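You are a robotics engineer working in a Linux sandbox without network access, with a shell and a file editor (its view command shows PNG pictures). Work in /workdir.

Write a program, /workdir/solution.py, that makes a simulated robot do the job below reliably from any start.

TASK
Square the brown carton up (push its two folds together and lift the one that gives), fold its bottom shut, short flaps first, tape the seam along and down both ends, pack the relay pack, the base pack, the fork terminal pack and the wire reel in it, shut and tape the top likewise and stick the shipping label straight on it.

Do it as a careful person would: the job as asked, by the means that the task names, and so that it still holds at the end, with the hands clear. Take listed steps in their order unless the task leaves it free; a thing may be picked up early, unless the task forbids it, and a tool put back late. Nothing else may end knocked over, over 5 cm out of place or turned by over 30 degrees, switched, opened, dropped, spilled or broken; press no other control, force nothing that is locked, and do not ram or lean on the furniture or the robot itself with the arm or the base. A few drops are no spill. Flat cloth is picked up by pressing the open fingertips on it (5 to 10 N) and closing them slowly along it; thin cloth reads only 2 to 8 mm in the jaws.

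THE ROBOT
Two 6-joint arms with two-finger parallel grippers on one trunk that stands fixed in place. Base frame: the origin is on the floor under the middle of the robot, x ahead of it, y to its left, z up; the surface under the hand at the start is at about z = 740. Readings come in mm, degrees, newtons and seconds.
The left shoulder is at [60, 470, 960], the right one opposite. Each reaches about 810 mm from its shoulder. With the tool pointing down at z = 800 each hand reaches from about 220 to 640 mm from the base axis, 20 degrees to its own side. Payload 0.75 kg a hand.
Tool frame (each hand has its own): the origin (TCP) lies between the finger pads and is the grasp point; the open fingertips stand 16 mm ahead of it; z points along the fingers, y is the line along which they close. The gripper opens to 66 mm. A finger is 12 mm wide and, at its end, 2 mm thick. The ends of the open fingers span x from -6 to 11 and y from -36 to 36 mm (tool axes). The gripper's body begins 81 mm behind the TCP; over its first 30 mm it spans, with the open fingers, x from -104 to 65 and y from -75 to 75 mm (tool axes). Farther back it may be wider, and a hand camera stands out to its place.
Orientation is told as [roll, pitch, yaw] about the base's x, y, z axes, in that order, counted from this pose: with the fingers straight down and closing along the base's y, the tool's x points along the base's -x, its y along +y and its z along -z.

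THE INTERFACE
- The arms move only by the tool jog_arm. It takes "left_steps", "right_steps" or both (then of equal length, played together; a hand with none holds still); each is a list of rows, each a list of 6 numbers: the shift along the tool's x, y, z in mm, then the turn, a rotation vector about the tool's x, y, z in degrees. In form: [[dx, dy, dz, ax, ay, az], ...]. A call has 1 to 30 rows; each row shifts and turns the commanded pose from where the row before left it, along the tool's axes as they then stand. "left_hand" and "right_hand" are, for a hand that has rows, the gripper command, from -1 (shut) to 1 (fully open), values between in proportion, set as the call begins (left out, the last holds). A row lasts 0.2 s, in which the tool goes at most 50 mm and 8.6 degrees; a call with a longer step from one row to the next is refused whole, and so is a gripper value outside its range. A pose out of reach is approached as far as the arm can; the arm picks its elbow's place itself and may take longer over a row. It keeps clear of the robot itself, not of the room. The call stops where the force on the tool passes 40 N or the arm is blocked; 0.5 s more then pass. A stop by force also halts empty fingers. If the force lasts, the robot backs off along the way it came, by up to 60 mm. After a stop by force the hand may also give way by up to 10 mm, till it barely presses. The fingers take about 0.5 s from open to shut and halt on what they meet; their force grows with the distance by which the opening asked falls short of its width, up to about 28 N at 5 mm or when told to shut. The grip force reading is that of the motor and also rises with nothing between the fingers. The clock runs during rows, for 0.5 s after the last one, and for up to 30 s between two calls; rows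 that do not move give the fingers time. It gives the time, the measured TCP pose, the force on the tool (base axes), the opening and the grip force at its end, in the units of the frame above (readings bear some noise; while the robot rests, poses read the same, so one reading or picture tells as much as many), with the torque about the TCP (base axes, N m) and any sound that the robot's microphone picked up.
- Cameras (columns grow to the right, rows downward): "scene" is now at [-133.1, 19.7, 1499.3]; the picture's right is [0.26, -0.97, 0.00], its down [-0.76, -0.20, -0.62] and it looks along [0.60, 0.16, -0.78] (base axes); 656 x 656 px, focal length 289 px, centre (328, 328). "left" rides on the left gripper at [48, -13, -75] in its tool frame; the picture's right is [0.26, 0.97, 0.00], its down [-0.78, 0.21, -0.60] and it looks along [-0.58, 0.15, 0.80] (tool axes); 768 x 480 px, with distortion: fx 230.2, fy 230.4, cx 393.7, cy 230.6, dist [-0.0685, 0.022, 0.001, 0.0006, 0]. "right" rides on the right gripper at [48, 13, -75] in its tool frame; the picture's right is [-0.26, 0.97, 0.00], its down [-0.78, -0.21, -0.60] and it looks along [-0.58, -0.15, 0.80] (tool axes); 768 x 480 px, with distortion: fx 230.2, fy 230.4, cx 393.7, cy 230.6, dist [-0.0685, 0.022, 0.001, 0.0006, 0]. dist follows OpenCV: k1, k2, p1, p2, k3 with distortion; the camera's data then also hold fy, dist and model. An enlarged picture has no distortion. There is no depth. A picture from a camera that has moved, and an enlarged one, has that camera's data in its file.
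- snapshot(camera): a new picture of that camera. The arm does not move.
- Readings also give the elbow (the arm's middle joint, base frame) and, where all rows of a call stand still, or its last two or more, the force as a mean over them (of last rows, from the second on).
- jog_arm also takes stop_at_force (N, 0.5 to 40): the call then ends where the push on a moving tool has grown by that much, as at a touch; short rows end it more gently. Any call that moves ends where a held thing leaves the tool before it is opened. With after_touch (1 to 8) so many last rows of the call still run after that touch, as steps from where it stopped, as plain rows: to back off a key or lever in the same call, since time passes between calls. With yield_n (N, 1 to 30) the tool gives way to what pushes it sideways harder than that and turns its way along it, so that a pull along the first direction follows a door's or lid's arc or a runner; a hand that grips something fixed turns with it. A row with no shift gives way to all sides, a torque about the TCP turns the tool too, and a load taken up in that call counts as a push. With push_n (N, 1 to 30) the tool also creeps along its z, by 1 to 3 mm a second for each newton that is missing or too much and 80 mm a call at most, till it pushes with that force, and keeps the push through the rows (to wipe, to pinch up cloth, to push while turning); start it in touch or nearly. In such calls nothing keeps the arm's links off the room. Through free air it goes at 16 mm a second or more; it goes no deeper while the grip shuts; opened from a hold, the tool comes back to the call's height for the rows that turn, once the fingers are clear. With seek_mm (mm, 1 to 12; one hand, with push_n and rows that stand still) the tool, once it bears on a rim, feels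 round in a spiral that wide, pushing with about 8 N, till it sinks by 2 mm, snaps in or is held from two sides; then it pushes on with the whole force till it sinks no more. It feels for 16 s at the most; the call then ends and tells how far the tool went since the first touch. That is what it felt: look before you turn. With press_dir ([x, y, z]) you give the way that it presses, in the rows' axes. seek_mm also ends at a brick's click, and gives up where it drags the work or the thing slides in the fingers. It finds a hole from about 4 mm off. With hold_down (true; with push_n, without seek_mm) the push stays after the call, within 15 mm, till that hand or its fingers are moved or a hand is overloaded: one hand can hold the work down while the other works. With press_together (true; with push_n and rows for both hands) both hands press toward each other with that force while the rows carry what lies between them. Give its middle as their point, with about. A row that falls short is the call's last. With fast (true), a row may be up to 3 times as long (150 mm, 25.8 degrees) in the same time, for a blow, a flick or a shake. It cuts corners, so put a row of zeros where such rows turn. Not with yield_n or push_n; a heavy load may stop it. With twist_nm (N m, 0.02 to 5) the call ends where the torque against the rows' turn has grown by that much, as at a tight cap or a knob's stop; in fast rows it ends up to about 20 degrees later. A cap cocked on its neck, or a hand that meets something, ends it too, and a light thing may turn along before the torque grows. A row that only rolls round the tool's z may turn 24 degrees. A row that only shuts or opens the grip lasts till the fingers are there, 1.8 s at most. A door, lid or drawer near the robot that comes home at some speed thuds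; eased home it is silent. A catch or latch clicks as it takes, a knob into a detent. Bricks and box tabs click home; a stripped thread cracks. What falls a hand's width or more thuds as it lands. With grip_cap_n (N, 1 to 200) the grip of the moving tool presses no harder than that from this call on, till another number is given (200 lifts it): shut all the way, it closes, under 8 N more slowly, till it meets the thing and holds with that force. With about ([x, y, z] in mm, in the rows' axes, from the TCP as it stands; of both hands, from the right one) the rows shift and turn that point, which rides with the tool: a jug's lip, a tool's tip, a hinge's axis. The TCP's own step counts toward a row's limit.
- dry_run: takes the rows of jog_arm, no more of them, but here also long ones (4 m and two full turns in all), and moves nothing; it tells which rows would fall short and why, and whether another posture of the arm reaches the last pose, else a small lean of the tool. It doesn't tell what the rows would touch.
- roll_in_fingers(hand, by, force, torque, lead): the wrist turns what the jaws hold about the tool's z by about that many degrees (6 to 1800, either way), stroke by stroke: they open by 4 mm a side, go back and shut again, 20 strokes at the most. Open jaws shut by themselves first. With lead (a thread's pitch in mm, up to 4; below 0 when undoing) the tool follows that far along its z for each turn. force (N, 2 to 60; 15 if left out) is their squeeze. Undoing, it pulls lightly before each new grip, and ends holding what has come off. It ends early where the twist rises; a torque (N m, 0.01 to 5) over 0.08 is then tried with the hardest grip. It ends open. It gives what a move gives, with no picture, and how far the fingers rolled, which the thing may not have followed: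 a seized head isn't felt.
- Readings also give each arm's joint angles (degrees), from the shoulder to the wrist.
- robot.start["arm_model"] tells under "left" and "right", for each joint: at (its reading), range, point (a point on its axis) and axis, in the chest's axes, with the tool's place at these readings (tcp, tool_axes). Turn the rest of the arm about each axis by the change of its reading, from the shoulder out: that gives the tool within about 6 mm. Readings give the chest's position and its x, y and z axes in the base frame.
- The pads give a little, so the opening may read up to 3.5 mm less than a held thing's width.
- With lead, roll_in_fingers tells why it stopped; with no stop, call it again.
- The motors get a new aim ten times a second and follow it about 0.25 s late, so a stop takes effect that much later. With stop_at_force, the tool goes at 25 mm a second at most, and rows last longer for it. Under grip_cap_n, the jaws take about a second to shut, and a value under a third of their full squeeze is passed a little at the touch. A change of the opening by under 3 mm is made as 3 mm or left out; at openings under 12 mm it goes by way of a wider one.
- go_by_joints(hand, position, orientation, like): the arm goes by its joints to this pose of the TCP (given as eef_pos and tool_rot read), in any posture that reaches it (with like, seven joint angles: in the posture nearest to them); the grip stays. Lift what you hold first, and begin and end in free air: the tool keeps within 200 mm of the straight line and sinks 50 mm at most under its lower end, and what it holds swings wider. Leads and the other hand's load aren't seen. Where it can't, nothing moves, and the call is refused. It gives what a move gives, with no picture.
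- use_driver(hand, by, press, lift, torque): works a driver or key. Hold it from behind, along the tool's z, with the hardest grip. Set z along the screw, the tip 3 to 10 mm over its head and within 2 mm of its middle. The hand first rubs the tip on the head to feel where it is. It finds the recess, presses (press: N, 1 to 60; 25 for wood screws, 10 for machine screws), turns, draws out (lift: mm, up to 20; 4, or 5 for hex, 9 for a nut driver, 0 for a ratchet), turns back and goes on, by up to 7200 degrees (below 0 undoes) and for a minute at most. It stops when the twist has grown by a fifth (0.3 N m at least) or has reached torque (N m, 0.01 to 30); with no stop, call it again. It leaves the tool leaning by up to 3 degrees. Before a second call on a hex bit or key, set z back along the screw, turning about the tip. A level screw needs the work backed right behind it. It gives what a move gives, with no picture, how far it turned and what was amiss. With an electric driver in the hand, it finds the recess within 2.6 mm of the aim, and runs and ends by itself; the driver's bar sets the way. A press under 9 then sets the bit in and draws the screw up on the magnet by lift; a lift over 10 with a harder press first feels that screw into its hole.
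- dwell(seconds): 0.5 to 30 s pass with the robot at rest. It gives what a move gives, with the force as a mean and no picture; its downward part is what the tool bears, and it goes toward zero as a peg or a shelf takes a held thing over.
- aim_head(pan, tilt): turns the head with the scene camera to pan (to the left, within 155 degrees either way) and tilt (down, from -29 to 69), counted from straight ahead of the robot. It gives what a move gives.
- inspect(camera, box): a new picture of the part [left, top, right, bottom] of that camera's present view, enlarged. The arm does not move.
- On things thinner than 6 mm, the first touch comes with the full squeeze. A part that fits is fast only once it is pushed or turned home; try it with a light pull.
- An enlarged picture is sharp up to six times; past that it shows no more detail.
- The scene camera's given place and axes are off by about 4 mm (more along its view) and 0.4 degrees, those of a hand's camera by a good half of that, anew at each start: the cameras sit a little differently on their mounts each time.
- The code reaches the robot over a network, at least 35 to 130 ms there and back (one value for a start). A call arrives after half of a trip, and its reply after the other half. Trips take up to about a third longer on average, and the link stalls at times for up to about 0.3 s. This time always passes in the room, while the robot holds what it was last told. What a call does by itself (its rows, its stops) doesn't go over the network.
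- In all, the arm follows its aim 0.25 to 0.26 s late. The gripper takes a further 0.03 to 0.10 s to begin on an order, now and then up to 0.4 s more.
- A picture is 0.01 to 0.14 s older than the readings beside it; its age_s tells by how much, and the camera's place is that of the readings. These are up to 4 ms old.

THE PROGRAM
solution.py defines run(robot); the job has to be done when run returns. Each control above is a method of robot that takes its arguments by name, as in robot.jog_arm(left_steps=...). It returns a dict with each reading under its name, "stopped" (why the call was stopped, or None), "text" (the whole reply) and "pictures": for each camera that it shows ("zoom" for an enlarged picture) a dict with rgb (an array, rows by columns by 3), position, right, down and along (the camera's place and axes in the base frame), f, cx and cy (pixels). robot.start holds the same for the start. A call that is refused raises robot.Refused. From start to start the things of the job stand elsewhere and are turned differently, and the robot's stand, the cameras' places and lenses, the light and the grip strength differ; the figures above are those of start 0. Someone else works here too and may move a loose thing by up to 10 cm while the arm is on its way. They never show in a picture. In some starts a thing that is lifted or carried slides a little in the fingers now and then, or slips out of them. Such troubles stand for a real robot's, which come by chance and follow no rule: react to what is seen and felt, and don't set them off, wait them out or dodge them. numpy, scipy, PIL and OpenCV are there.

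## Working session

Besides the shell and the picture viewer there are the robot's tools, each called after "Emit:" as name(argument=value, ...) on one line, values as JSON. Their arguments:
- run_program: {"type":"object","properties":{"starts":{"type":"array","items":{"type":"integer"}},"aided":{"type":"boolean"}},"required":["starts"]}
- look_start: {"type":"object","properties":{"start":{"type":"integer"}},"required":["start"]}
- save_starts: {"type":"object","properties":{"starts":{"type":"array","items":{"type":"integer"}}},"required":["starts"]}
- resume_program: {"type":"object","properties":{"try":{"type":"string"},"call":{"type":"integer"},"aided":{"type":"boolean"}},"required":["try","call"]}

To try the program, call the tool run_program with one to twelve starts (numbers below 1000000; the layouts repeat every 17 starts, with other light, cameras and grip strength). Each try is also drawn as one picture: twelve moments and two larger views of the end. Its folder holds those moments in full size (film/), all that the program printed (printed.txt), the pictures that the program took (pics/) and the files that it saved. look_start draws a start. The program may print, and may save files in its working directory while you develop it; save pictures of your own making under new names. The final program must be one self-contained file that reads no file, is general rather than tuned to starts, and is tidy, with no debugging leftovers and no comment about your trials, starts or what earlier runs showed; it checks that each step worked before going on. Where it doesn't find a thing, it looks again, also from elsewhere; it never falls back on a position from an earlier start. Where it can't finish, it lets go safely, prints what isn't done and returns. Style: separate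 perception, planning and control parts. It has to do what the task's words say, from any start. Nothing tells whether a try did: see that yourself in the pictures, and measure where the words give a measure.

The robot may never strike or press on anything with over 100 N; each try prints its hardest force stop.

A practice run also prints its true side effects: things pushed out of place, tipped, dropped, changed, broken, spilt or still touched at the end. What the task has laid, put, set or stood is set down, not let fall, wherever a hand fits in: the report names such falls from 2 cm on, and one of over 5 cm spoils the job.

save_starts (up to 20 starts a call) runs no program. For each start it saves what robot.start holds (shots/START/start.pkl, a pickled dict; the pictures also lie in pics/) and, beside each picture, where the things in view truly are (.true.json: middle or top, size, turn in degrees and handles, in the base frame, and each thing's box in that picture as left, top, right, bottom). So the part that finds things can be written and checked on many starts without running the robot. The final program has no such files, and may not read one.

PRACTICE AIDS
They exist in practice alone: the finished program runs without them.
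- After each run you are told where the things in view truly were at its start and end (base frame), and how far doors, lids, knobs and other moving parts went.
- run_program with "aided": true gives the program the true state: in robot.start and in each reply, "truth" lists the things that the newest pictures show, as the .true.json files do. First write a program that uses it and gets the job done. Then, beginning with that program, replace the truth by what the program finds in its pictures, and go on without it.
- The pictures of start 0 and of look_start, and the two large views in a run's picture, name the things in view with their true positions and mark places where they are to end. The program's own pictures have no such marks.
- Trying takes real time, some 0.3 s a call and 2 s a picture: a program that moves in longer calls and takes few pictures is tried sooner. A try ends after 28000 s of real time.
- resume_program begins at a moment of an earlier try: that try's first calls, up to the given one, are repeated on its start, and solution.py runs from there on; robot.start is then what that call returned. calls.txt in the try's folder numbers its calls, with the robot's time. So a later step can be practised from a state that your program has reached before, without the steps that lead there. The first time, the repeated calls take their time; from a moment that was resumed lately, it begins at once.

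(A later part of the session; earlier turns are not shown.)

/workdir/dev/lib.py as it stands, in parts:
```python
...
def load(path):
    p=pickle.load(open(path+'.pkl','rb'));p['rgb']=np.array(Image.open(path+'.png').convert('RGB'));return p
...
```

```bash
cd /workdir; cat dev/h.py; cat dev/ed.py; cat dev/l.sh; python3 - <<'E'
import pickle,numpy as np
D=pickle.load(open('/tmp/cf.pkl','rb'))
H=((90,90),(54,54),(54,90),(90,54),(54,0),(90,0),(0,54))
print(len(D))
import collections
for run,n,step,where,T,v,o in D:
    if run=='119_start229' and step>15:
        print(run,n,step,where,np.round(T),np.round([v[5],v[7]]),[ (round(a),round(b),round(ag,2)) for a,b,s,ag in o])
E
```

```text
"""dev harness: go(robot, until, resume=(run,stage))"""
import sys,pickle,time,glob,traceback,os;sys.path.insert(0,'/workdir/dev')
import sol
from sol import *
from PIL import Image
np.set_printoptions(precision=1,suppress=True,linewidth=200)
class Spy:
    def __init__(s,robot,n=0):
        s.robot=robot;s.start=robot.start;s.Refused=robot.Refused;s.n=n;s.truth={};s.log=open('log.txt','w');s.job=None;s.clock=0
    def note(s,*a): print(*a,file=s.log,flush=True)
    def where(s):
        f=sys._getframe();o=[]
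        while f:
            if isinstance(f.f_locals.get('self'),Job) and f.f_code.co_name!='persist': o.append(f'{f.f_code.co_name}:{f.f_lineno}')
            f=f.f_back
        return o[0] if o else ''
    def carton(s,all=False):
        o=[]
        for k,t in s.truth.items():
            if k.startswith('brown carton') and (all or t['n']==s.n):
                if 'now' in t:
                    if abs(t['now'])>.9 and 'right wall' not in k and 'back wall' not in k: o.append(''.join(w[0] if w!='back' else 'k' for w in k.split()[2:4])+f"={t['now']:.0f}")
                    elif 'back wall' in k: o.append(f"kw={180-t['now']:.0f}")
                elif 'centre' in t: o.append(f"C{np.int32(t['centre'])} y{t['yaw']:.0f} t{t['tilt']}")
        return ' '.join(sorted(o))
    def roller(s,P):
        t=s.truth.get('red tape gun');c=[v for k,v in s.truth.items() if k=='brown carton']
        if not t or t['n']!=s.n or not c: return ''
        G=P@inverse(s.job.hold);d=np.array(t['handles'][0])-t['centre'];R=Rotation.align_vectors([d/length(d),G[:3,2]],[np.array([-93.5,-16.2,0])/94.9,Z],weights=[100,1])[0].as_matrix()
        T=make_pose(t['centre'],R);rim=s.job.carton.rim;c=c[0];W=shift(*c['centre'])@rz(yaw_of(rim)+wrap(c['yaw']-yaw_of(rim),180))
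        rim=min((W@shift(0,k*76.5,50.7) for k in (1,-1)),key=lambda r:length(r[:3,3]-rim[:3,3]));L=inverse(rim)@T
        return f" TRUE{np.int32(np.round(place(L,ROLLER)))} d{step_between(G,T)[5]:.0f} lean{math.degrees(math.asin(L[2,2])):.0f}/{math.degrees(math.asin(L[0,2])):.0f}"
    def __getattr__(s,name):
        def f(**k):
            try: r=getattr(s.robot,name)(**k)
            except s.Refused as e: s.note('REFUSED',name,s.where(),str(e)[:200]);raise
            s.n+=1;s.clock=r.get('clock',s.clock)
            for t in r.get('truth') or []: s.truth[t['name']]=dict(t,n=s.n)
            ex=[l[:200] for l in r['text'].split('\n') if not l.startswith(('left_','right_','chest','head p','clock','stops so far','left joints','right joints'))]
            o=''
            if name=='jog_arm' and s.job:
                for h in SIDE:
                    if h+'_steps' in k:
                        P=hand_pose(h,np.delete(r[h+'_joint angles'],2)+s.job.robot.arms[h].offset);o+=f" {h[0]}{np.int32(np.round(P[:3,3]-TABLE*Z))} o{r[h+'_opening']:.0f} F{np.int32(r[h+'_wrist_force'])}"
                        if s.job.robot.arms[h].contact.any(): o+=f" rol{np.int32(np.round(place(inverse(s.job.carton.rim)@P,s.job.robot.arms[h].contact)))} q{np.int32(r[h+'_joint angles'][4:])}"+s.roller(P)
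            if name=='inspect': ex=[]
            if name!='go_by_joints' or ex: s.note(s.n,f't{s.clock:.0f}',name[:4],s.where(),o,s.carton() if name!='inspect' else '',*ex)
            return r
        return f
def patch(spy):
    look=Robot.look
    def mylook(self,name,points):
        v=look(self,name,points);os.makedirs('v',exist_ok=True);Image.fromarray(v.rgb).save(f'v/{spy.n:04d}.png')
        pickle.dump((dict(f=v.focal,cx=v.centre[0]+.5,cy=v.centre[1]+.5),v.camera,v.cast,dict(spy.truth),{h:a.joints for h,a in self.arms.items()}),open(f'v/{spy.n:04d}.pkl','wb'));return v
    Robot.look=mylook
    req=sol.require
    def myreq(fit,what,*a,**k): spy.note('   fit',what,fit.values if len(fit.values)<14 else fit.values[21:],f'{fit.seen:.2f} {fit.agreement:.2f}');return req(fit,what,*a,**k)
    sol.require=myreq
def save(job,spy,tag):
    job.robot.link=None
    for v in job.robot.lenses.values(): v.__dict__.pop('colours',None)
    pickle.dump((job,spy.n,spy.truth,tag),open(f'ck_{spy.n}.pkl','wb'));job.robot.link=spy;spy.note('== checkpoint',spy.n,tag)
def begin(robot,resume=None):
    if resume:
        job,n,truth,tag=pickle.load(open(glob.glob(f'/workdir/runs/{resume[0]}*/ck_{resume[1]}.pkl')[0],'rb'));spy=Spy(robot,n);spy.truth=truth;job.robot.link=spy
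        class L: start=pickle.load(open('/workdir/shots/0/start.pkl','rb'))
        J=Job(L)
        for a,b in ((job,J),(job.robot,J.robot),(job.eyes,J.eyes),*((job.robot.arms[h],J.robot.arms[h]) for h in SIDE)):
            for k,v in b.__dict__.items(): a.__dict__.setdefault(k,v)
    else: spy=Spy(robot);job=Job(spy);tag=0
    spy.job=job;patch(spy);return job,spy,tag
class Halt(Exception): pass
def go(robot,until=99,resume=None,setbacks=99,prep=None,attempts=None):
    t0=time.time();job,spy,first=begin(robot,resume);left=[setbacks];marks=[]
    if prep: prep(job,spy)
    try:
        for i,(name,step,n) in enumerate(job.steps()):
            if not first<=i<=until: continue
            marks.append(f'{i}:')
            def wrapped():
                save(job,spy,i);marks[-1]+=f'{spy.n},'
                try: return step()
                except Setback as e:
                    tb=[f'{f.name}:{f.lineno}' for f in traceback.extract_tb(e.__traceback__)[1:4]]
                    print('setback',spy.n,e,*tb);spy.note('SETBACK',e);left[0]-=1
                    if left[0]<0: raise Halt
                    raise
            job.persist(wrapped,attempts or n);save(job,spy,i+1)
        if until==99: job.back_off()
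        print('DONE')
    except (Halt,Setback) as e: print('GAVE UP',name,e)
    finally: print(*marks,'end',spy.n,f'{time.time()-t0:.0f}s')
    return job,spy
def fine(rows):
    """split jog calls into short ones for closer logging"""
    def prep(job,spy):
        orig=spy.robot
        class R:
            Refused=orig.Refused
            def __getattr__(s,n): return getattr(orig,n)
        call=Robot.call
        def mycall(self,tool,**k):
            keys=[x for x in k if x.endswith('_steps')]
            if tool!='jog_arm': return call(self,tool,**k)
            H=''
            for i in range(0,len(k[keys[0]]),rows):
                r=call(self,tool,**{**k,**{x:k[x][i:i+rows] for x in keys}});h=''.join(l+'\n' for l in r['text'].splitlines() if l.startswith('heard'));r=dict(stopped=r['stopped'],text=H+r['text']);H+=h
                if r['stopped']:
                    import re
                    r=dict(r,stopped=re.sub(r'row (\d+)',lambda m:f'row {int(m[1])+i}',r['stopped']));break
            return r
        Robot.call=mycall
    return prep
def gun_looks(job,spy):
    """log what the scene camera makes of the held gun after each call of a stroke"""
    for name in ('settle','move'):
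        def wrap_(orig):
            def f(self,*a,**k):
                r=orig(self,*a,**k)
                if sys._getframe(1).f_code.co_name=='roll' and (orig.__name__=='settle' or len(a[0].get('left',''))==3):
                    try: H=job.seen_hold();P=self.arms['right'].pose;spy.note('   SEEN',np.round(place(inverse(job.carton.rim)@P@inverse(H),ROLLER)),spy.roller(P))
                    except Setback: pass
                return r
            return f
        setattr(Robot,name,wrap_(getattr(Robot,name)))
def auto(robot,cands):
    """which of the (run, call) checkpoints this resumed robot is at"""
    def d(c):
        job=pickle.load(open(glob.glob(f'/workdir/runs/{c[0]}*/ck_{c[1]}.pkl')[0],'rb'))[0]
        t=[float(l.split()[1]) for l in open(glob.glob(f'/workdir/runs/{c[0]}*/calls.txt')[0]) if l.split()[0]==str(c[1])][0]
        return abs(t-robot.start.get('clock',t))+sum(length(a.read_joints-np.delete(robot.start[h+'_joint angles'],2)) for h,a in job.robot.arms.items() if h+'_joint angles' in robot.start)
    return min(cands,key=d)
def sub(f,a,b,n=1):
    import glob
    f=glob.glob(f'/workdir/src/{f}*')[0];s=open(f).read();assert s.count(a)>=1,(f,a);assert n==0 or s.count(a)==n,(f,a,s.count(a));open(f,'w').write(s.replace(a,b))
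def put(f,name,text):
    """replace a top-level def or a method"""
    import glob,re
    f=glob.glob(f'/workdir/src/{f}*')[0];s=open(f).read();m=re.search(rf'^( *)def {name}\(',s,re.M);assert m,name;ind=len(m[1])
    L=s[m.start():].split('\n');k=1
    while k<len(L) and (not L[k].strip() or len(L[k])-len(L[k].lstrip())>ind): k+=1
    while not L[k-1].strip(): k-=1
    open(f,'w').write(s[:m.start()]+text.strip('\n')+'\n'+'\n'.join(L[k:]))
def add(f,text,method=False):
    import glob
    f=glob.glob(f'/workdir/src/{f}*')[0];s=open(f).read().rstrip('\n');open(f,'w').write(s+('\n\n' if method else '\n\n\n')+text.strip('\n')+'\n\n\n')
#!/bin/bash
# l.sh [run] [from-call] [to-call]
d=$(ls -d /workdir/runs/${1#-}* | tail -1); awk -v a=${2:-0} -v b=${3:-99999} '{if($1+0>0)n=$1+0} n>=a && n<=b' $d/log.txt | grep -v '^== ' | grep -v ' insp ' | sed -E "s/ (kw|lw|lb|rb|fb|kb)=(89|90|91)//g; s/ [a-z]{2}=-?[12]\b//g" | cut -c1-190
213
119_start229 530 17 fold_long_flaps:2193 [36.  4.] [36. 90.] [(91, 90, np.float64(0.94)), (36, 89, np.float64(0.95)), (36, 90, np.float64(0.95)), (91, 89, np.float64(0.95)), (36, 4, np.float64(0.96)), (91, 4, np.float64(0.96)), (36, 89, np.float64(0.95))]
119_start229 537 17 fold_long_flaps:2202 [90.  4.] [91. 90.] [(91, 90, np.float64(0.89)), (91, 89, np.float64(0.89)), (91, 90, np.float64(0.89)), (91, 89, np.float64(0.89)), (91, 4, np.float64(0.97)), (91, 4, np.float64(0.97)), (90, 89, np.float64(0.89))]
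119_start229 599 18 see_carton:2114 [53. -5.] [91. 90.] [(91, 90, np.float64(0.84)), (53, 88, np.float64(0.93)), (53, 90, np.float64(0.91)), (91, 88, np.float64(0.85)), (53, -5, np.float64(0.96)), (91, -5, np.float64(0.89)), (53, 88, np.float64(0.92))]
119_start229 600 18 see_carton:2114 [53. -5.] [91. 89.] [(91, 90, np.float64(0.85)), (53, 89, np.float64(0.92)), (53, 90, np.float64(0.92)), (91, 88, np.float64(0.86)), (53, -5, np.float64(0.96)), (91, -5, np.float64(0.9)), (53, 88, np.float64(0.92))]
119_start229 606 18 fold_long_flaps:2202 [90. -5.] [91. 90.] [(91, 90, np.float64(0.92)), (91, 89, np.float64(0.92)), (91, 90, np.float64(0.92)), (91, 89, np.float64(0.92)), (91, -5, np.float64(0.96)), (91, -5, np.float64(0.96)), (0, 89, np.float64(0.79))]
119_start229 671 18 see_carton:2114 [53. -6.] [91. 90.] [(91, 90, np.float64(0.86)), (53, 88, np.float64(0.93)), (53, 90, np.float64(0.92)), (91, 89, np.float64(0.86)), (53, -6, np.float64(0.97)), (91, -6, np.float64(0.9)), (53, 88, np.float64(0.93))]
119_start229 672 18 see_carton:2114 [53. -6.] [91. 89.] [(91, 90, np.float64(0.85)), (53, 89, np.float64(0.93)), (53, 89, np.float64(0.92)), (91, 89, np.float64(0.86)), (53, -6, np.float64(0.97)), (91, -6, np.float64(0.9)), (53, 89, np.float64(0.93))]
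119_start229 678 18 fold_long_flaps:2202 [90. -6.] [91. 90.] [(91, 90, np.float64(0.92)), (91, 89, np.float64(0.92)), (91, 90, np.float64(0.92)), (91, 89, np.float64(0.92)), (91, -6, np.float64(0.96)), (91, -6, np.float64(0.96)), (0, 89, np.float64(0.81))]
119_start229 738 18 see_carton:2114 [53.  4.] [91. 90.] [(91, 90, np.float64(0.86)), (54, 54, np.float64(0.9)), (54, 90, np.float64(0.9)), (91, 54, np.float64(0.86)), (54, 4, np.float64(0.97)), (91, 4, np.float64(0.92)), (89, 54, np.float64(0.85))]
119_start229 739 18 see_carton:2114 [53.  4.] [91. 90.] [(91, 90, np.float64(0.86)), (54, 54, np.float64(0.92)), (54, 90, np.float64(0.92)), (91, 54, np.float64(0.86)), (53, 4, np.float64(0.99)), (91, 4, np.float64(0.92)), (88, 54, np.float64(0.86))]
119_start229 745 18 fold_long_flaps:2202 [90.  4.] [91. 90.] [(91, 90, np.float64(0.93)), (91, 54, np.float64(0.93)), (91, 90, np.float64(0.93)), (91, 54, np.float64(0.93)), (91, 4, np.float64(1.0)), (91, 4, np.float64(1.0)), (0, 54, np.float64(0.77))]
119_start229 786 18 see_carton:2114 [53. -4.] [91. 90.] [(90, 90, np.float64(0.92)), (55, 54, np.float64(0.95)), (55, 90, np.float64(0.95)), (90, 54, np.float64(0.92)), (55, -3, np.float64(1.0)), (90, -3, np.float64(0.97)), (53, 54, np.float64(0.95))]
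119_start229 787 18 see_carton:2114 [53. -4.] [91. 90.] [(90, 90, np.float64(0.91)), (54, 54, np.float64(0.95)), (54, 90, np.float64(0.95)), (90, 54, np.float64(0.91)), (54, -3, np.float64(1.0)), (90, -3, np.float64(0.96)), (53, 54, np.float64(0.95))]
119_start229 793 18 fold_long_flaps:2202 [90. -4.] [90. 90.] [(90, 90, np.float64(0.94)), (83, 54, np.float64(0.93)), (83, 90, np.float64(0.94)), (90, 54, np.float64(0.94)), (83, -3, np.float64(0.99)), (90, -3, np.float64(0.99)), (0, 54, np.float64(0.79))]
119_start229 828 18 see_carton:2114 [53. -4.] [90. 90.] [(90, 90, np.float64(0.92)), (55, 54, np.float64(0.95)), (55, 90, np.float64(0.95)), (90, 54, np.float64(0.92)), (55, -3, np.float64(1.0)), (90, -3, np.float64(0.97)), (54, 54, np.float64(0.95))]
119_start229 829 18 see_carton:2114 [53. -4.] [90. 90.] [(90, 90, np.float64(0.92)), (55, 54, np.float64(0.95)), (55, 90, np.float64(0.95)), (90, 54, np.float64(0.91)), (55, -4, np.float64(1.0)), (90, -3, np.float64(0.97)), (52, 54, np.float64(0.95))]
119_start229 834 18 fold_long_flaps:2202 [90. -4.] [90. 90.] [(90, 90, np.float64(0.94)), (83, 54, np.float64(0.94)), (83, 90, np.float64(0.94)), (90, 54, np.float64(0.94)), (83, -3, np.float64(0.99)), (90, -2, np.float64(0.99)), (0, 54, np.float64(0.79))]
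```

```bash
cd /workdir; python3 - <<'E'
import pickle,numpy as np
D=pickle.load(open('/tmp/cf.pkl','rb'))
H=((90,90),(54,54),(54,90),(90,54),(54,0),(90,0),(0,54))
import collections
G=collections.defaultdict(list)
for run,n,step,where,T,v,o in D:
    if run=='119_start229' and step>15: continue
    key=(where.split(':')[0], 'top' if step>10 else 'bot', tuple(int(round(t/18)*18) for t in T))
    a0=[x[3] for x in o]
    G[key].append((run,n,T,v,o))
for k,L in sorted(G.items()):
    print(k,len(L))
    A=np.array([[x[3] for x in o] for *_,o in L])
    print('   mean',A.mean(0).round(3),' min(90,90)',A[:,0].min().round(2))
    d=A-A[:,:1]
    print('   diff to shut: max',d.max(0).round(3),'min',d.min(0).round(3))
    print('   fits', collections.Counter((int(round(v[5]/18)*18),int(round(v[7]/18)*18)) for _,_,_,v,_ in L))
    for j in (4,5): print('    hyp',H[j],'->',collections.Counter((int(round(o[j][0]/18)*18),int(round(o[j][1]/18)*18)) for *_,o in L))
E
```

```text
('fold_long_flaps', 'bot', (54, 0)) 1
   mean [0.843 0.945 0.969 0.828 0.969 0.843 0.779]  min(90,90) 0.84
   diff to shut: max [ 0.     0.102  0.127 -0.014  0.127  0.    -0.064] min [ 0.     0.102  0.127 -0.014  0.127  0.    -0.064]
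   fits Counter({(54, 90): 1})
    hyp (54, 0) -> Counter({(54, 0): 1})
    hyp (90, 0) -> Counter({(90, 0): 1})
('fold_long_flaps', 'bot', (54, 90)) 24
   mean [0.823 0.937 0.961 0.806 0.899 0.78  0.837]  min(90,90) 0.69
   diff to shut: max [0.    0.159 0.196 0.012 0.154 0.008 0.149] min [ 0.     0.054  0.079 -0.033 -0.071 -0.188 -0.271]
   fits Counter({(54, 90): 24})
    hyp (54, 0) -> Counter({(54, 0): 23, (54, 18): 1})
    hyp (90, 0) -> Counter({(90, 0): 23, (90, 18): 1})
('fold_long_flaps', 'bot', (90, 0)) 1
   mean [0.99  0.991 0.991 0.991 1.    1.    0.873]  min(90,90) 0.99
   diff to shut: max [ 0.     0.     0.     0.     0.01   0.01  -0.118] min [ 0.     0.     0.     0.     0.01   0.01  -0.118]
   fits Counter({(90, 90): 1})
    hyp (54, 0) -> Counter({(90, 0): 1})
    hyp (90, 0) -> Counter({(90, 0): 1})
('fold_long_flaps', 'bot', (90, 90)) 25
   mean [0.958 0.966 0.958 0.964 0.841 0.843 0.838]  min(90,90) 0.77
   diff to shut: max [ 0.     0.105  0.04   0.052 -0.036 -0.068 -0.032] min [ 0.    -0.003 -0.048 -0.002 -0.31  -0.282 -0.192]
   fits Counter({(90, 90): 25})
    hyp (54, 0) -> Counter({(90, 0): 23, (90, 18): 1, (72, 0): 1})
    hyp (90, 0) -> Counter({(90, 0): 24, (90, 18): 1})
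('fold_long_flaps', 'top', (54, 90)) 22
   mean [0.805 0.928 0.967 0.81  0.948 0.793 0.876]  min(90,90) 0.74
   diff to shut: max [0.    0.169 0.201 0.05  0.201 0.016 0.179] min [ 0.     0.086  0.124 -0.049  0.046 -0.084 -0.304]
   fits Counter({(54, 90): 22})
    hyp (54, 0) -> Counter({(54, 0): 22})
    hyp (90, 0) -> Counter({(90, 0): 22})
('fold_long_flaps', 'top', (90, 90)) 35
   mean [0.868 0.951 0.899 0.924 0.809 0.785 0.788]  min(90,90) 0.69
   diff to shut: max [ 0.     0.293  0.094  0.204  0.032 -0.038  0.093] min [ 0.    -0.001 -0.004 -0.001 -0.13  -0.129 -0.196]
   fits Counter({(90, 90): 25, (90, 72): 10})
    hyp (54, 0) -> Counter({(90, 0): 35})
    hyp (90, 0) -> Counter({(90, 0): 35})
('see_carton', 'bot', (0, 0)) 1
   mean [0.755 0.753 0.746 0.753 0.731 0.741 0.996]  min(90,90) 0.76
   diff to shut: max [ 0.    -0.002 -0.009 -0.002 -0.025 -0.014  0.241] min [ 0.    -0.002 -0.009 -0.002 -0.025 -0.014  0.241]
   fits Counter({(0, 90): 1})
    hyp (54, 0) -> Counter({(90, 0): 1})
    hyp (90, 0) -> Counter({(90, 0): 1})
('see_carton', 'bot', (54, 54)) 2
   mean [0.684 0.926 0.812 0.87  0.924 0.663 0.926]  min(90,90) 0.68
   diff to shut: max [ 0.     0.248  0.131  0.19   0.245 -0.019  0.248] min [ 0.     0.235  0.123  0.182  0.235 -0.024  0.234]
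   fits Counter({(54, 54): 2})
    hyp (54, 0) -> Counter({(54, 54): 2})
    hyp (90, 0) -> Counter({(90, 0): 2})
('see_carton', 'bot', (90, 90)) 25
   mean [0.884 0.98  0.92  0.933 0.829 0.809 0.831]  min(90,90) 0.85
   diff to shut: max [ 0.     0.135  0.061  0.077  0.001 -0.031  0.017] min [ 0.     0.006 -0.012 -0.019 -0.237 -0.235 -0.204]
   fits Counter({(90, 90): 25})
    hyp (54, 0) -> Counter({(90, 0): 23, (90, 18): 2})
    hyp (90, 0) -> Counter({(90, 0): 23, (90, 18): 2})
('see_carton', 'top', (90, 90)) 60
   mean [0.822 0.958 0.875 0.886 0.806 0.764 0.765]  min(90,90) 0.77
   diff to shut: max [ 0.     0.209  0.086  0.117  0.027 -0.024  0.054] min [ 0.     0.088  0.027  0.036 -0.045 -0.082 -0.261]
   fits Counter({(90, 90): 60})
    hyp (54, 0) -> Counter({(90, 0): 60})
    hyp (90, 0) -> Counter({(90, 0): 60})
```

```bash
cd /workdir; bash dev/l.sh 119_start229 478 545
```

```text
   fit carton [362.5 -82.3 -25.4  91.4   0.3 -40.2   0.  -40.2] 0.70 1.00
   fit carton [362.3 -82.3 -25.3  91.3   0.2 -40.3   0.  -40.2] 0.69 1.00
484 t1099 jog_ fold_short_flaps:2170  l[210 -26 156] o60 F[ 1 -3  0] r[ 519 -139  156] o60 F[6 5 0] C[ 329 -156  792] y155 t90 ft=-41 kt=-41 lw=88
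485 t1104 jog_ fold_short_flaps:2171  l[259 -55  76] o60 F[ 0 -1  2] r[ 467 -110   74] o60 F[1 2 3] C[ 329 -158  792] y155 t90 kt=-41 kw=88 lt=126 lw=88 rt=124
486 t1109 jog_ fold_short_flaps:2172  l[264 -54  76] o21 F[1 0 0] r[ 463 -108   73] o24 F[-3 -2 -1] C[ 332 -161  792] y155 t90 kt=-41 kw=88 lt=139 lw=88 rt=142 stopped in row 3 (left hand): 
487 t1111 jog_ fold_short_flaps:2172  l[264 -54  78] o21 F[ 2 -3  0] r[ 464 -108   73] o24 F[-5 -2 -4] C[ 331 -161  792] y155 t90 kt=-41 kw=88 lt=139 lw=88 rt=139
488 t1130 dwel fold_short_flaps:2173  C[ 332 -161  792] y156 t90 kt=-41 kw=88 lt=139 lw=88 rt=135
489 t1131 jog_ fold_short_flaps:2176  l[263 -56  81] o60 F[ 6 -9 -1] r[ 467 -109   76] o60 F[ 0  0 -1] C[ 332 -161  792] y156 t90 kt=-41 kw=88 lt=121 lw=88 rt=116
490 t1134 jog_ fold_short_flaps:2177  l[260 -52 218] o60 F[ 2 -3  0] r[ 466 -111  218] o60 F[1 0 0] C[ 332 -161  792] y156 t90 ft=-41 kt=-41 kw=88 lt=84 lw=88 rt=80
   fit carton [364.3 -86.9 -24.4  91.7  86.8 -40.7  83.7 -39.9] 0.68 1.00
   fit carton [364.3 -87.  -24.4  91.7  86.8 -40.8  83.7 -39.8] 0.69 1.00
499 t1149 jog_ fold_long_flaps:2188  l[420  37 114] o66 F[-4  2  0] r[ 304 -221  102] o66 F[ 1 -1 -1] C[ 332 -161  792] y156 t90 ft=-41 kt=-41 kw=88 lt=84 lw=88 rt=80
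500 t1155 jog_ fold_long_flaps:2189  l[424   5 126] o66 F[-2  3  0] r[ 353 -140  132] o66 F[4 4 2] C[ 356 -137  792] y158 t90 ft=26 kt=8 lt=86 rt=81 stopped in row 24 (right hand): the force
SETBACK a hand was stopped on its way
501 t1156 jog_ back_off:1960  l[425   5 129] o66 F[ 1  1 -5] C[ 356 -137  792] y158 t90 ft=26 kt=7 lt=86 rt=81
502 t1160 jog_ back_off:1960  l[427  23 313] o66 F[ 0 -1 -1] C[ 356 -137  792] y158 t90 ft=26 kt=-4 lt=86 rt=81
505 t1165 jog_ back_off:1960  r[ 353 -140  132] o66 F[ 0  0 -5] C[ 355 -123  792] y153 t90 ft=12 kt=-4 lt=84 rt=80
506 t1168 jog_ back_off:1960  r[ 346 -153  304] o66 F[-1 -1 -3] C[ 355 -123  792] y153 t90 ft=4 kt=-4 lt=84 rt=80
   fit carton [392.4 -51.4 -27.   90.3  86.8  -3.6  83.7   4. ] 0.73 1.00
512 t1179 jog_ fold_long_flaps:2188  l[443  47 131] o66 F[-1  0 -1] r[ 338 -159  134] o66 F[-2 -2 -2] C[ 355 -123  792] y153 t90 ft=4 kt=-4 lt=84 rt=80
513 t1183 jog_ fold_long_flaps:2189  l[463  51 123] o66 F[0 2 0] r[ 380 -105  109] o65 F[3 3 2] C[384 -87 792] y156 t90 ft=24 kt=8 lt=85 rt=81 stopped in row 20 (right hand): the force on th
SETBACK a hand was stopped on its way
514 t1185 jog_ back_off:1960  l[465  50 129] o66 F[ 0  1 -3] C[384 -87 792] y156 t90 ft=23 kt=7 lt=85 rt=81
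515 t1188 jog_ back_off:1960  l[467  70 315] o66 F[-13   6  -3] C[384 -87 792] y156 t90 ft=22 lt=85 rt=81
518 t1194 jog_ back_off:1960  r[ 380 -106  111] o66 F[ 1  1 -5] C[388 -82 792] y158 t90 ft=10 lt=84 rt=80
519 t1197 jog_ back_off:1960  r[ 374 -117  302] o66 F[-1 -3 -3] C[388 -82 792] y158 t90 ft=4 lt=84 rt=80
   fit carton [420.2  -8.  -22.1  90.6  86.8  -1.4  83.7   4.1] 0.80 0.97
525 t1208 jog_ fold_long_flaps:2188  l[461  93 132] o66 F[0 0 0] r[ 376 -120  135] o66 F[-2 -3 -1] C[388 -82 792] y158 t90 ft=4 lt=84 rt=80
526 t1214 jog_ fold_long_flaps:2189  l[466  83 166] o66 F[ 3  7 -1] r[408 -67  85] o65 F[ -4 -10   7] C[414 -37 792] y159 t90 ft=4 kt=25 lt=84 rt=82
527 t1219 jog_ fold_long_flaps:2189  l[418  -7 120] o66 F[ 6 -5  3] r[404 -60  85] o66 F[5 3 2] C[410 -31 792] y158 t90 ft=4 kt=67 lt=88 rt=88
528 t1238 dwel fold_long_flaps:2191  C[410 -31 792] y158 t90 ft=4 kt=67 lt=88 rt=88
529 t1240 jog_ fold_long_flaps:2192  l[411  29 189] o66 F[ 3 -1  0] r[400 -60  85] o66 F[0 0 1] C[410 -31 792] y158 t90 ft=4 kt=36 lt=86 rt=85
   fit carton [443.4  41.5 -22.   89.4  90.   36.4  90.   89.8] 0.64 0.95
531 t1243 jog_ fold_long_flaps:2197  l[406  88 179] o50 F[ 4 -2 -2] C[410 -31 792] y158 t90 ft=4 kt=36 lt=86 rt=85
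532 t1244 jog_ fold_long_flaps:2198  l[405  87 180] o50 F[ 3 -1 -2] C[410 -31 792] y158 t90 ft=4 kt=36 lt=86 rt=85
533 t1248 jog_ fold_long_flaps:2199  l[389  51 109] o50 F[ 4 -1 11] C[409 -30 792] y158 t90 ft=4 kt=90 lt=90 rt=90
534 t1251 jog_ fold_long_flaps:2200  r[402 -52 201] o66 F[6 7 1] C[409 -30 792] y158 t90 ft=4 kt=90 lt=90 rt=90
   fit carton [442.6  42.6 -22.1  89.4  90.1  90.8  90.   89.8] 0.71 0.89
   fit tape gun [ 520.1 -654.8   11.2] 0.82 0.95
540 t1259 jog_ take_gun:2233  r[ 478 -678   73] o55 F[ 1 -1 -1] ft=4 kt=90 lt=90
541 t1260 jog_ take_gun:2234  r[ 478 -680   73] o55 F[ 3 -1 -1] ft=4 kt=90 lt=90
   fit tape gun [ 520.1 -654.7   11.2] 0.74 0.95
543 t1264 jog_ take_gun:2238  r[ 477 -679    5] o55 F[ 0  2 -1] ft=4 kt=90 lt=90
544 t1265 jog_ take_gun:2238  r[ 477 -679    0] o55 F[ 0  2 -1] ft=4 kt=90 lt=90
545 t1266 jog_ take_gun:2238  r[ 478 -679    0] o55 F[ 1 -1  5] ft=4 kt=90 lt=90
```

```bash
cd /workdir; python3 - <<'E'
import pickle,numpy as np
D=pickle.load(open('/tmp/cf.pkl','rb'))
seen=set()
for run,n,step,where,T,v,o in D:
    if run=='119_start229' and step>15: continue
    k=(where.split(':')[0], 'top' if step>10 else 'bot', tuple(int(round(t/18)*18) for t in T))
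    if k[2]==(90,90) and (run,k) not in seen and run.startswith('119_start23') or k[2][1]==0 or k[2]==(54,54):
        seen.add((run,k));print(run,n,k[:2],np.round(T),np.round([v[5],v[7]]),[ (round(a),round(b),float(round(s,2)),float(round(ag,2))) for a,b,s,ag in o[:2]+o[5:6]])
E
sed -n 95,227p src/30_perception.py
```

```text
118_start205 254 ('see_carton', 'bot') [-0. -1.] [-0. 89.] [(90, 90, 0.65, 0.76), (90, 89, 0.65, 0.75), (90, 0, 0.64, 0.74)]
118_start205 262 ('fold_long_flaps', 'bot') [49.  0.] [49. 90.] [(91, 90, 0.55, 0.84), (49, 54, 0.65, 0.94), (91, 0, 0.51, 0.84)]
118_start205 269 ('fold_long_flaps', 'bot') [90.  0.] [91. 88.] [(91, 88, 0.77, 0.99), (92, 87, 0.78, 0.99), (91, 0, 0.78, 1.0)]
119_start220 318 ('see_carton', 'bot') [53. 53.] [52. 54.] [(89, 90, 0.46, 0.68), (52, 54, 0.61, 0.93), (89, 0, 0.46, 0.65)]
119_start220 319 ('see_carton', 'bot') [53. 53.] [52. 54.] [(89, 90, 0.48, 0.69), (52, 54, 0.61, 0.92), (89, 0, 0.48, 0.67)]
119_start230 274 ('fold_long_flaps', 'bot') [89. 90.] [90. 90.] [(90, 90, 0.54, 0.77), (63, 58, 0.52, 0.79), (90, 0, 0.39, 0.52)]
119_start230 336 ('see_carton', 'bot') [90. 90.] [90. 90.] [(90, 90, 0.76, 0.85), (89, 66, 0.79, 0.86), (90, 0, 0.56, 0.62)]
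119_start230 506 ('fold_long_flaps', 'top') [89. 90.] [90. 89.] [(90, 89, 0.71, 1.0), (90, 89, 0.71, 1.0), (90, -1, 0.64, 0.9)]
119_start230 567 ('see_carton', 'top') [90. 90.] [90. 89.] [(90, 89, 0.74, 0.89), (85, 83, 0.77, 0.99), (90, -1, 0.69, 0.83)]
119_start231 241 ('fold_long_flaps', 'bot') [90. 90.] [90. 88.] [(91, 89, 0.64, 0.88), (90, 88, 0.64, 0.88), (91, 0, 0.56, 0.77)]
119_start231 302 ('see_carton', 'bot') [90. 90.] [91. 88.] [(90, 89, 0.8, 0.89), (85, 82, 0.85, 0.99), (90, 0, 0.75, 0.84)]
119_start231 459 ('fold_long_flaps', 'top') [90. 90.] [89. 90.] [(89, 90, 0.66, 0.94), (88, 90, 0.67, 0.94), (89, 0, 0.6, 0.84)]
119_start231 519 ('see_carton', 'top') [90. 90.] [88. 90.] [(89, 90, 0.65, 0.82), (82, 83, 0.71, 0.95), (89, 0, 0.61, 0.76)]
119_start232 249 ('fold_long_flaps', 'bot') [89. 90.] [90. 89.] [(90, 89, 0.74, 1.0), (90, 89, 0.76, 1.0), (90, 0, 0.53, 0.72)]
119_start232 311 ('see_carton', 'bot') [90. 90.] [91. 89.] [(90, 89, 0.75, 0.87), (86, 83, 0.81, 0.98), (90, 6, 0.72, 0.81)]
119_start232 477 ('fold_long_flaps', 'top') [89. 90.] [89. 89.] [(89, 89, 0.72, 1.0), (89, 88, 0.69, 1.0), (89, 1, 0.64, 0.9)]
119_start232 540 ('see_carton', 'top') [90. 90.] [89. 89.] [(90, 89, 0.7, 0.87), (84, 83, 0.75, 0.99), (90, 0, 0.66, 0.81)]
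119_start233 274 ('fold_long_flaps', 'bot') [89. 90.] [90. 89.] [(90, 89, 0.75, 1.0), (91, 88, 0.75, 1.0), (91, 6, 0.72, 0.92)]
119_start233 338 ('see_carton', 'bot') [90. 90.] [91. 88.] [(90, 89, 0.65, 0.86), (85, 82, 0.71, 0.98), (90, -1, 0.51, 0.75)]
119_start233 504 ('fold_long_flaps', 'top') [89. 90.] [89. 90.] [(89, 89, 0.65, 0.99), (88, 89, 0.65, 0.99), (89, 0, 0.58, 0.88)]
119_start233 565 ('see_carton', 'top') [90. 90.] [88. 89.] [(89, 89, 0.63, 0.86), (82, 83, 0.68, 0.99), (89, 1, 0.6, 0.8)]
119_start234 273 ('fold_long_flaps', 'bot') [90. 91.] [90. 89.] [(90, 89, 0.66, 0.88), (90, 89, 0.66, 0.88), (91, 0, 0.58, 0.77)]
119_start234 331 ('see_carton', 'bot') [91. 91.] [90. 89.] [(90, 90, 0.75, 0.88), (85, 83, 0.81, 1.0), (90, 17, 0.69, 0.81)]
119_start234 495 ('fold_long_flaps', 'top') [89. 90.] [89. 90.] [(89, 90, 0.71, 0.94), (89, 89, 0.71, 0.94), (89, 0, 0.64, 0.84)]
119_start234 558 ('see_carton', 'top') [90. 90.] [88. 89.] [(89, 89, 0.72, 0.83), (83, 83, 0.77, 0.96), (89, 0, 0.67, 0.77)]
119_start235 275 ('fold_long_flaps', 'bot') [90. 91.] [90. 89.] [(90, 89, 0.69, 1.0), (89, 89, 0.68, 1.0), (90, 3, 0.65, 0.89)]
119_start235 338 ('see_carton', 'bot') [90. 90.] [90. 89.] [(90, 89, 0.75, 0.87), (89, 83, 0.79, 0.94), (90, 0, 0.55, 0.65)]
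119_start235 497 ('fold_long_flaps', 'top') [89. 90.] [89. 89.] [(89, 89, 0.56, 0.96), (88, 89, 0.56, 0.96), (89, 0, 0.49, 0.84)]
119_start235 559 ('see_carton', 'top') [90. 90.] [88. 89.] [(89, 89, 0.6, 0.83), (82, 83, 0.65, 0.94), (89, 0, 0.55, 0.76)]
119_start236 265 ('fold_long_flaps', 'bot') [89. 90.] [90. 89.] [(90, 89, 0.69, 1.0), (89, 88, 0.69, 1.0), (90, 0, 0.63, 0.9)]
119_start236 324 ('see_carton', 'bot') [90. 90.] [89. 88.] [(90, 89, 0.74, 0.87), (84, 83, 0.78, 0.99), (90, 2, 0.73, 0.84)]
119_start236 507 ('fold_long_flaps', 'top') [89. 90.] [89. 90.] [(89, 90, 0.68, 0.94), (88, 89, 0.68, 0.94), (89, 0, 0.61, 0.85)]
119_start236 565 ('see_carton', 'top') [90. 90.] [88. 89.] [(89, 89, 0.68, 0.8), (82, 83, 0.74, 0.94), (89, 0, 0.64, 0.75)]
119_start237 255 ('fold_long_flaps', 'bot') [89. 90.] [90. 89.] [(90, 89, 0.69, 1.0), (90, 88, 0.69, 1.0), (90, 2, 0.66, 0.9)]
119_start237 313 ('see_carton', 'bot') [90. 90.] [90. 88.] [(90, 89, 0.67, 0.86), (84, 83, 0.72, 0.98), (90, 3, 0.65, 0.8)]
119_start237 477 ('fold_long_flaps', 'top') [89. 90.] [89. 90.] [(89, 90, 0.56, 0.92), (88, 89, 0.57, 0.92), (89, 0, 0.51, 0.81)]
119_start237 535 ('see_carton', 'top') [90. 90.] [82. 83.] [(89, 89, 0.56, 0.77), (82, 83, 0.6, 0.92), (89, 0, 0.52, 0.71)]
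    return np.where(is_floor, np.float32(HIDDEN), evidence)


def silhouette(polygons, size):
    mask = np.zeros(size, np.float32)
    for corners in np.clip(polygons, -20000, 20000):
        cv2.fillConvexPoly(mask, cv2.convexHull(np.int32(corners * 16)), 1, shift=4)
    return mask


def outline_points(outline, polygons):
    first, second = polygons[outline.body, outline.first], polygons[outline.body, outline.second]
    return first + (second - first) * outline.share[:, None]


def trace(polygons, size, spacing=6):
    """Points along the joint outline of projected convex bodies, as places on their edges."""
    rows = []
    for body, corners in enumerate(polygons):
        hull = cv2.convexHull(np.float32(corners), returnPoints=False).ravel()
        for first, second in zip(hull, np.roll(hull, -1)):
            edge = corners[second] - corners[first]
            count = min(150, int(length(edge) / spacing + 0.6))
            rows += [(body, first, second, (k + 0.5) / count, *(edge[::-1] * (1, -1) / length(edge)))
                     for k in range(count)]
    rows = np.reshape(rows or [(0, 0, 0, 0, 1, 0)], (-1, 6))
    outline = Outline(*rows[:, :3].T.astype(int), rows[:, 3], rows[:, 4:])
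    beyond = outline_points(outline, polygons) + outline.normals * np.reshape((2.5, 7), (2, 1, 1))
    free = sample(silhouette(polygons, size), beyond, outside=1).max(0) < 0.5
    return Outline(*(part[free] for part in outline))


def profiles(evidence, outline, points, reach):
    """The evidence along each normal of an outline, from inside to outside."""
    if not len(points):
        return np.zeros((0, 2 * reach + 1))
    return sample(evidence, points[:, None] + outline.normals[:, None] * np.arange(-reach, reach + 1)[:, None])


def find_edges(evidence, outline, points, reach):
    """How far out from each outline point the thing's edge is seen, and whether it is seen at all."""
    wide = 8
    sums = np.pad(np.cumsum(profiles(evidence, outline, points, reach + wide), 1), ((0, 0), (1, 0)))
    middle = np.arange(wide, sums.shape[1] - wide)
    steps = [(2 * sums[:, middle] - sums[:, middle - width] - sums[:, middle + width]) / width for width in (wide, 3)]
    offsets = middle - reach - wide - 0.5
    score = steps[0] + steps[1] - 0.5 * np.abs(offsets) / (reach + 5)
    rows, best = np.arange(len(points)), np.clip(score.argmax(1), 1, len(middle) - 2)
    before, peak, after = (score[rows, best + k] for k in (-1, 0, 1))
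    fraction = np.clip((after - before) / np.maximum(4 * peak - 2 * before - 2 * after, 1e-3), -0.5, 0.5)
    return offsets[best] + fraction, steps[0][rows, best] > 1.35


def judge(layers, values):
    """The share of the outlines that the pictures confirm, of all and of those that they show."""
    confirmed = refuted = total = 0
    for evidence, polygons in layers:
        outline = trace(polygons(values), evidence.shape)
        across = profiles(evidence, outline, outline_points(outline, polygons(values)), 6)
        inner, outer = across[:, :3].mean(1), across[:, -3:].mean(1)
        confirmed += np.sum((inner > 0.4) & (outer < -0.4))
        refuted += np.sum((inner < -0.4) | (outer > 0.5))
        total += len(inner)
    return Fit(values, confirmed / max(total, 1), confirmed / max(confirmed + refuted, 1))


def fit_outlines(layers, guess, spread, reaches=(40, 25, 15, 8, 5, 5), noise=4.0):
    """Adjusts values, each held near its guess by its spread, until the outlines lie on the edges seen."""
    guess, spread = np.asarray(guess, float), np.asarray(spread, float)
    scaled = np.zeros(len(guess))
    for reach in reaches:
        values = guess + scaled * spread
        slopes, gaps = [], []
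        for evidence, polygons in layers:
            outline = trace(polygons(values), evidence.shape)
            points = outline_points(outline, polygons(values))
            offsets, seen = find_edges(evidence, outline, points, reach)
            moves = [outline_points(outline, polygons(values + nudge)) - points for nudge in np.diag(spread / 100)]
            slopes.append((np.array(moves) * outline.normals).sum(2).T[seen] * 100)
            gaps.append(offsets[seen])
        slopes, gaps = np.vstack(slopes), np.concatenate(gaps)
        change = np.zeros(len(guess))
        for tolerance in reach / np.array([1, 2, 3, 4, 4]):
            weights = 1 / (1 + ((gaps - slopes @ change) / tolerance) ** 2) / noise ** 2
            change = np.linalg.solve(slopes.T * weights @ slopes + np.eye(len(guess)),
                                     slopes.T * weights @ gaps - scaled)
        scaled += change
    return judge(layers, guess + scaled * spread)


def slide_to_match(view, evidence, shape, spot, within):
    """Slides a shape over the table to where it covers the most evidence; gives that amount and the place."""
    scale = 4
    small = cv2.resize(evidence, None, fx=1 / scale, fy=1 / scale, interpolation=cv2.INTER_AREA)
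    spot = np.array(spot, float)
    for reach in (within, within / 4 + 10, 8):
        bodies = place(on_table(*spot), shape)
        middle = bodies.mean((0, 1))
        margin = math.ceil(reach * view.focal / length(middle - view.camera[:3, 3]) / scale)
        mask = silhouette((view.pixels(bodies) + 0.5) / scale - 0.5, small.shape)
        _, score, _, best = cv2.minMaxLoc(cv2.matchTemplate(np.pad(small, margin), mask, cv2.TM_CCORR))
        spot[:2] += (view.points(view.pixels(middle) + (np.array(best) - margin) * scale, middle[2]) - middle)[:2]
    return score, spot


def best_match(view, evidence, shape, spots, within):
    return max((slide_to_match(view, evidence, shape, spot, within) for spot in spots), key=lambda match: match[0])[1]


def fit_on_table(view, evidence, shape, spot):
    layer = Layer(evidence, lambda values: view.pixels(place(on_table(*values), shape)))
    return fit_outlines([layer], spot, (30, 30, 30))


def calibrate(scene, spot, sightings, mounts, near_edge):
    """The errors of the joints' readings and of the cameras' mounts, from many views of the flat carton."""
    def corrected(values):
        parts = dict(zip(("scene", "left", "right"), np.reshape(values[3:21], (3, 6))))
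        return ({name: mounts[name] @ from_step(step) for name, step in parts.items()},
                dict(zip(SIDE, np.reshape(values[21:], (2, 6)))))

    def polygons(view, name, joints, values):
        true_mounts, offsets = corrected(values)
        carrier = hand_pose(name, joints + offsets[name]) if name in SIDE else np.eye(4)
        return view.pixels(place(on_table(*values[:3]), FLAT_CARTON), carrier @ true_mounts[name])

    layers = [Layer(card_evidence(view, near_edge + 8), functools.partial(polygons, view, name, joints))
              for name, joints, view in [("scene", None, scene), *sightings]]
    spread = np.repeat((20, 4, 0.4, 1.8, 0.25, 1.8, 0.25, 0.8, 2.5, 0.8, 2.5), 3)
    fit = fit_outlines(layers, np.r_[spot, np.zeros(30)], spread, reaches=(90, 60, 40, 25, 15, 8, 5, 5))
    return fit, *corrected(fit.values)
```

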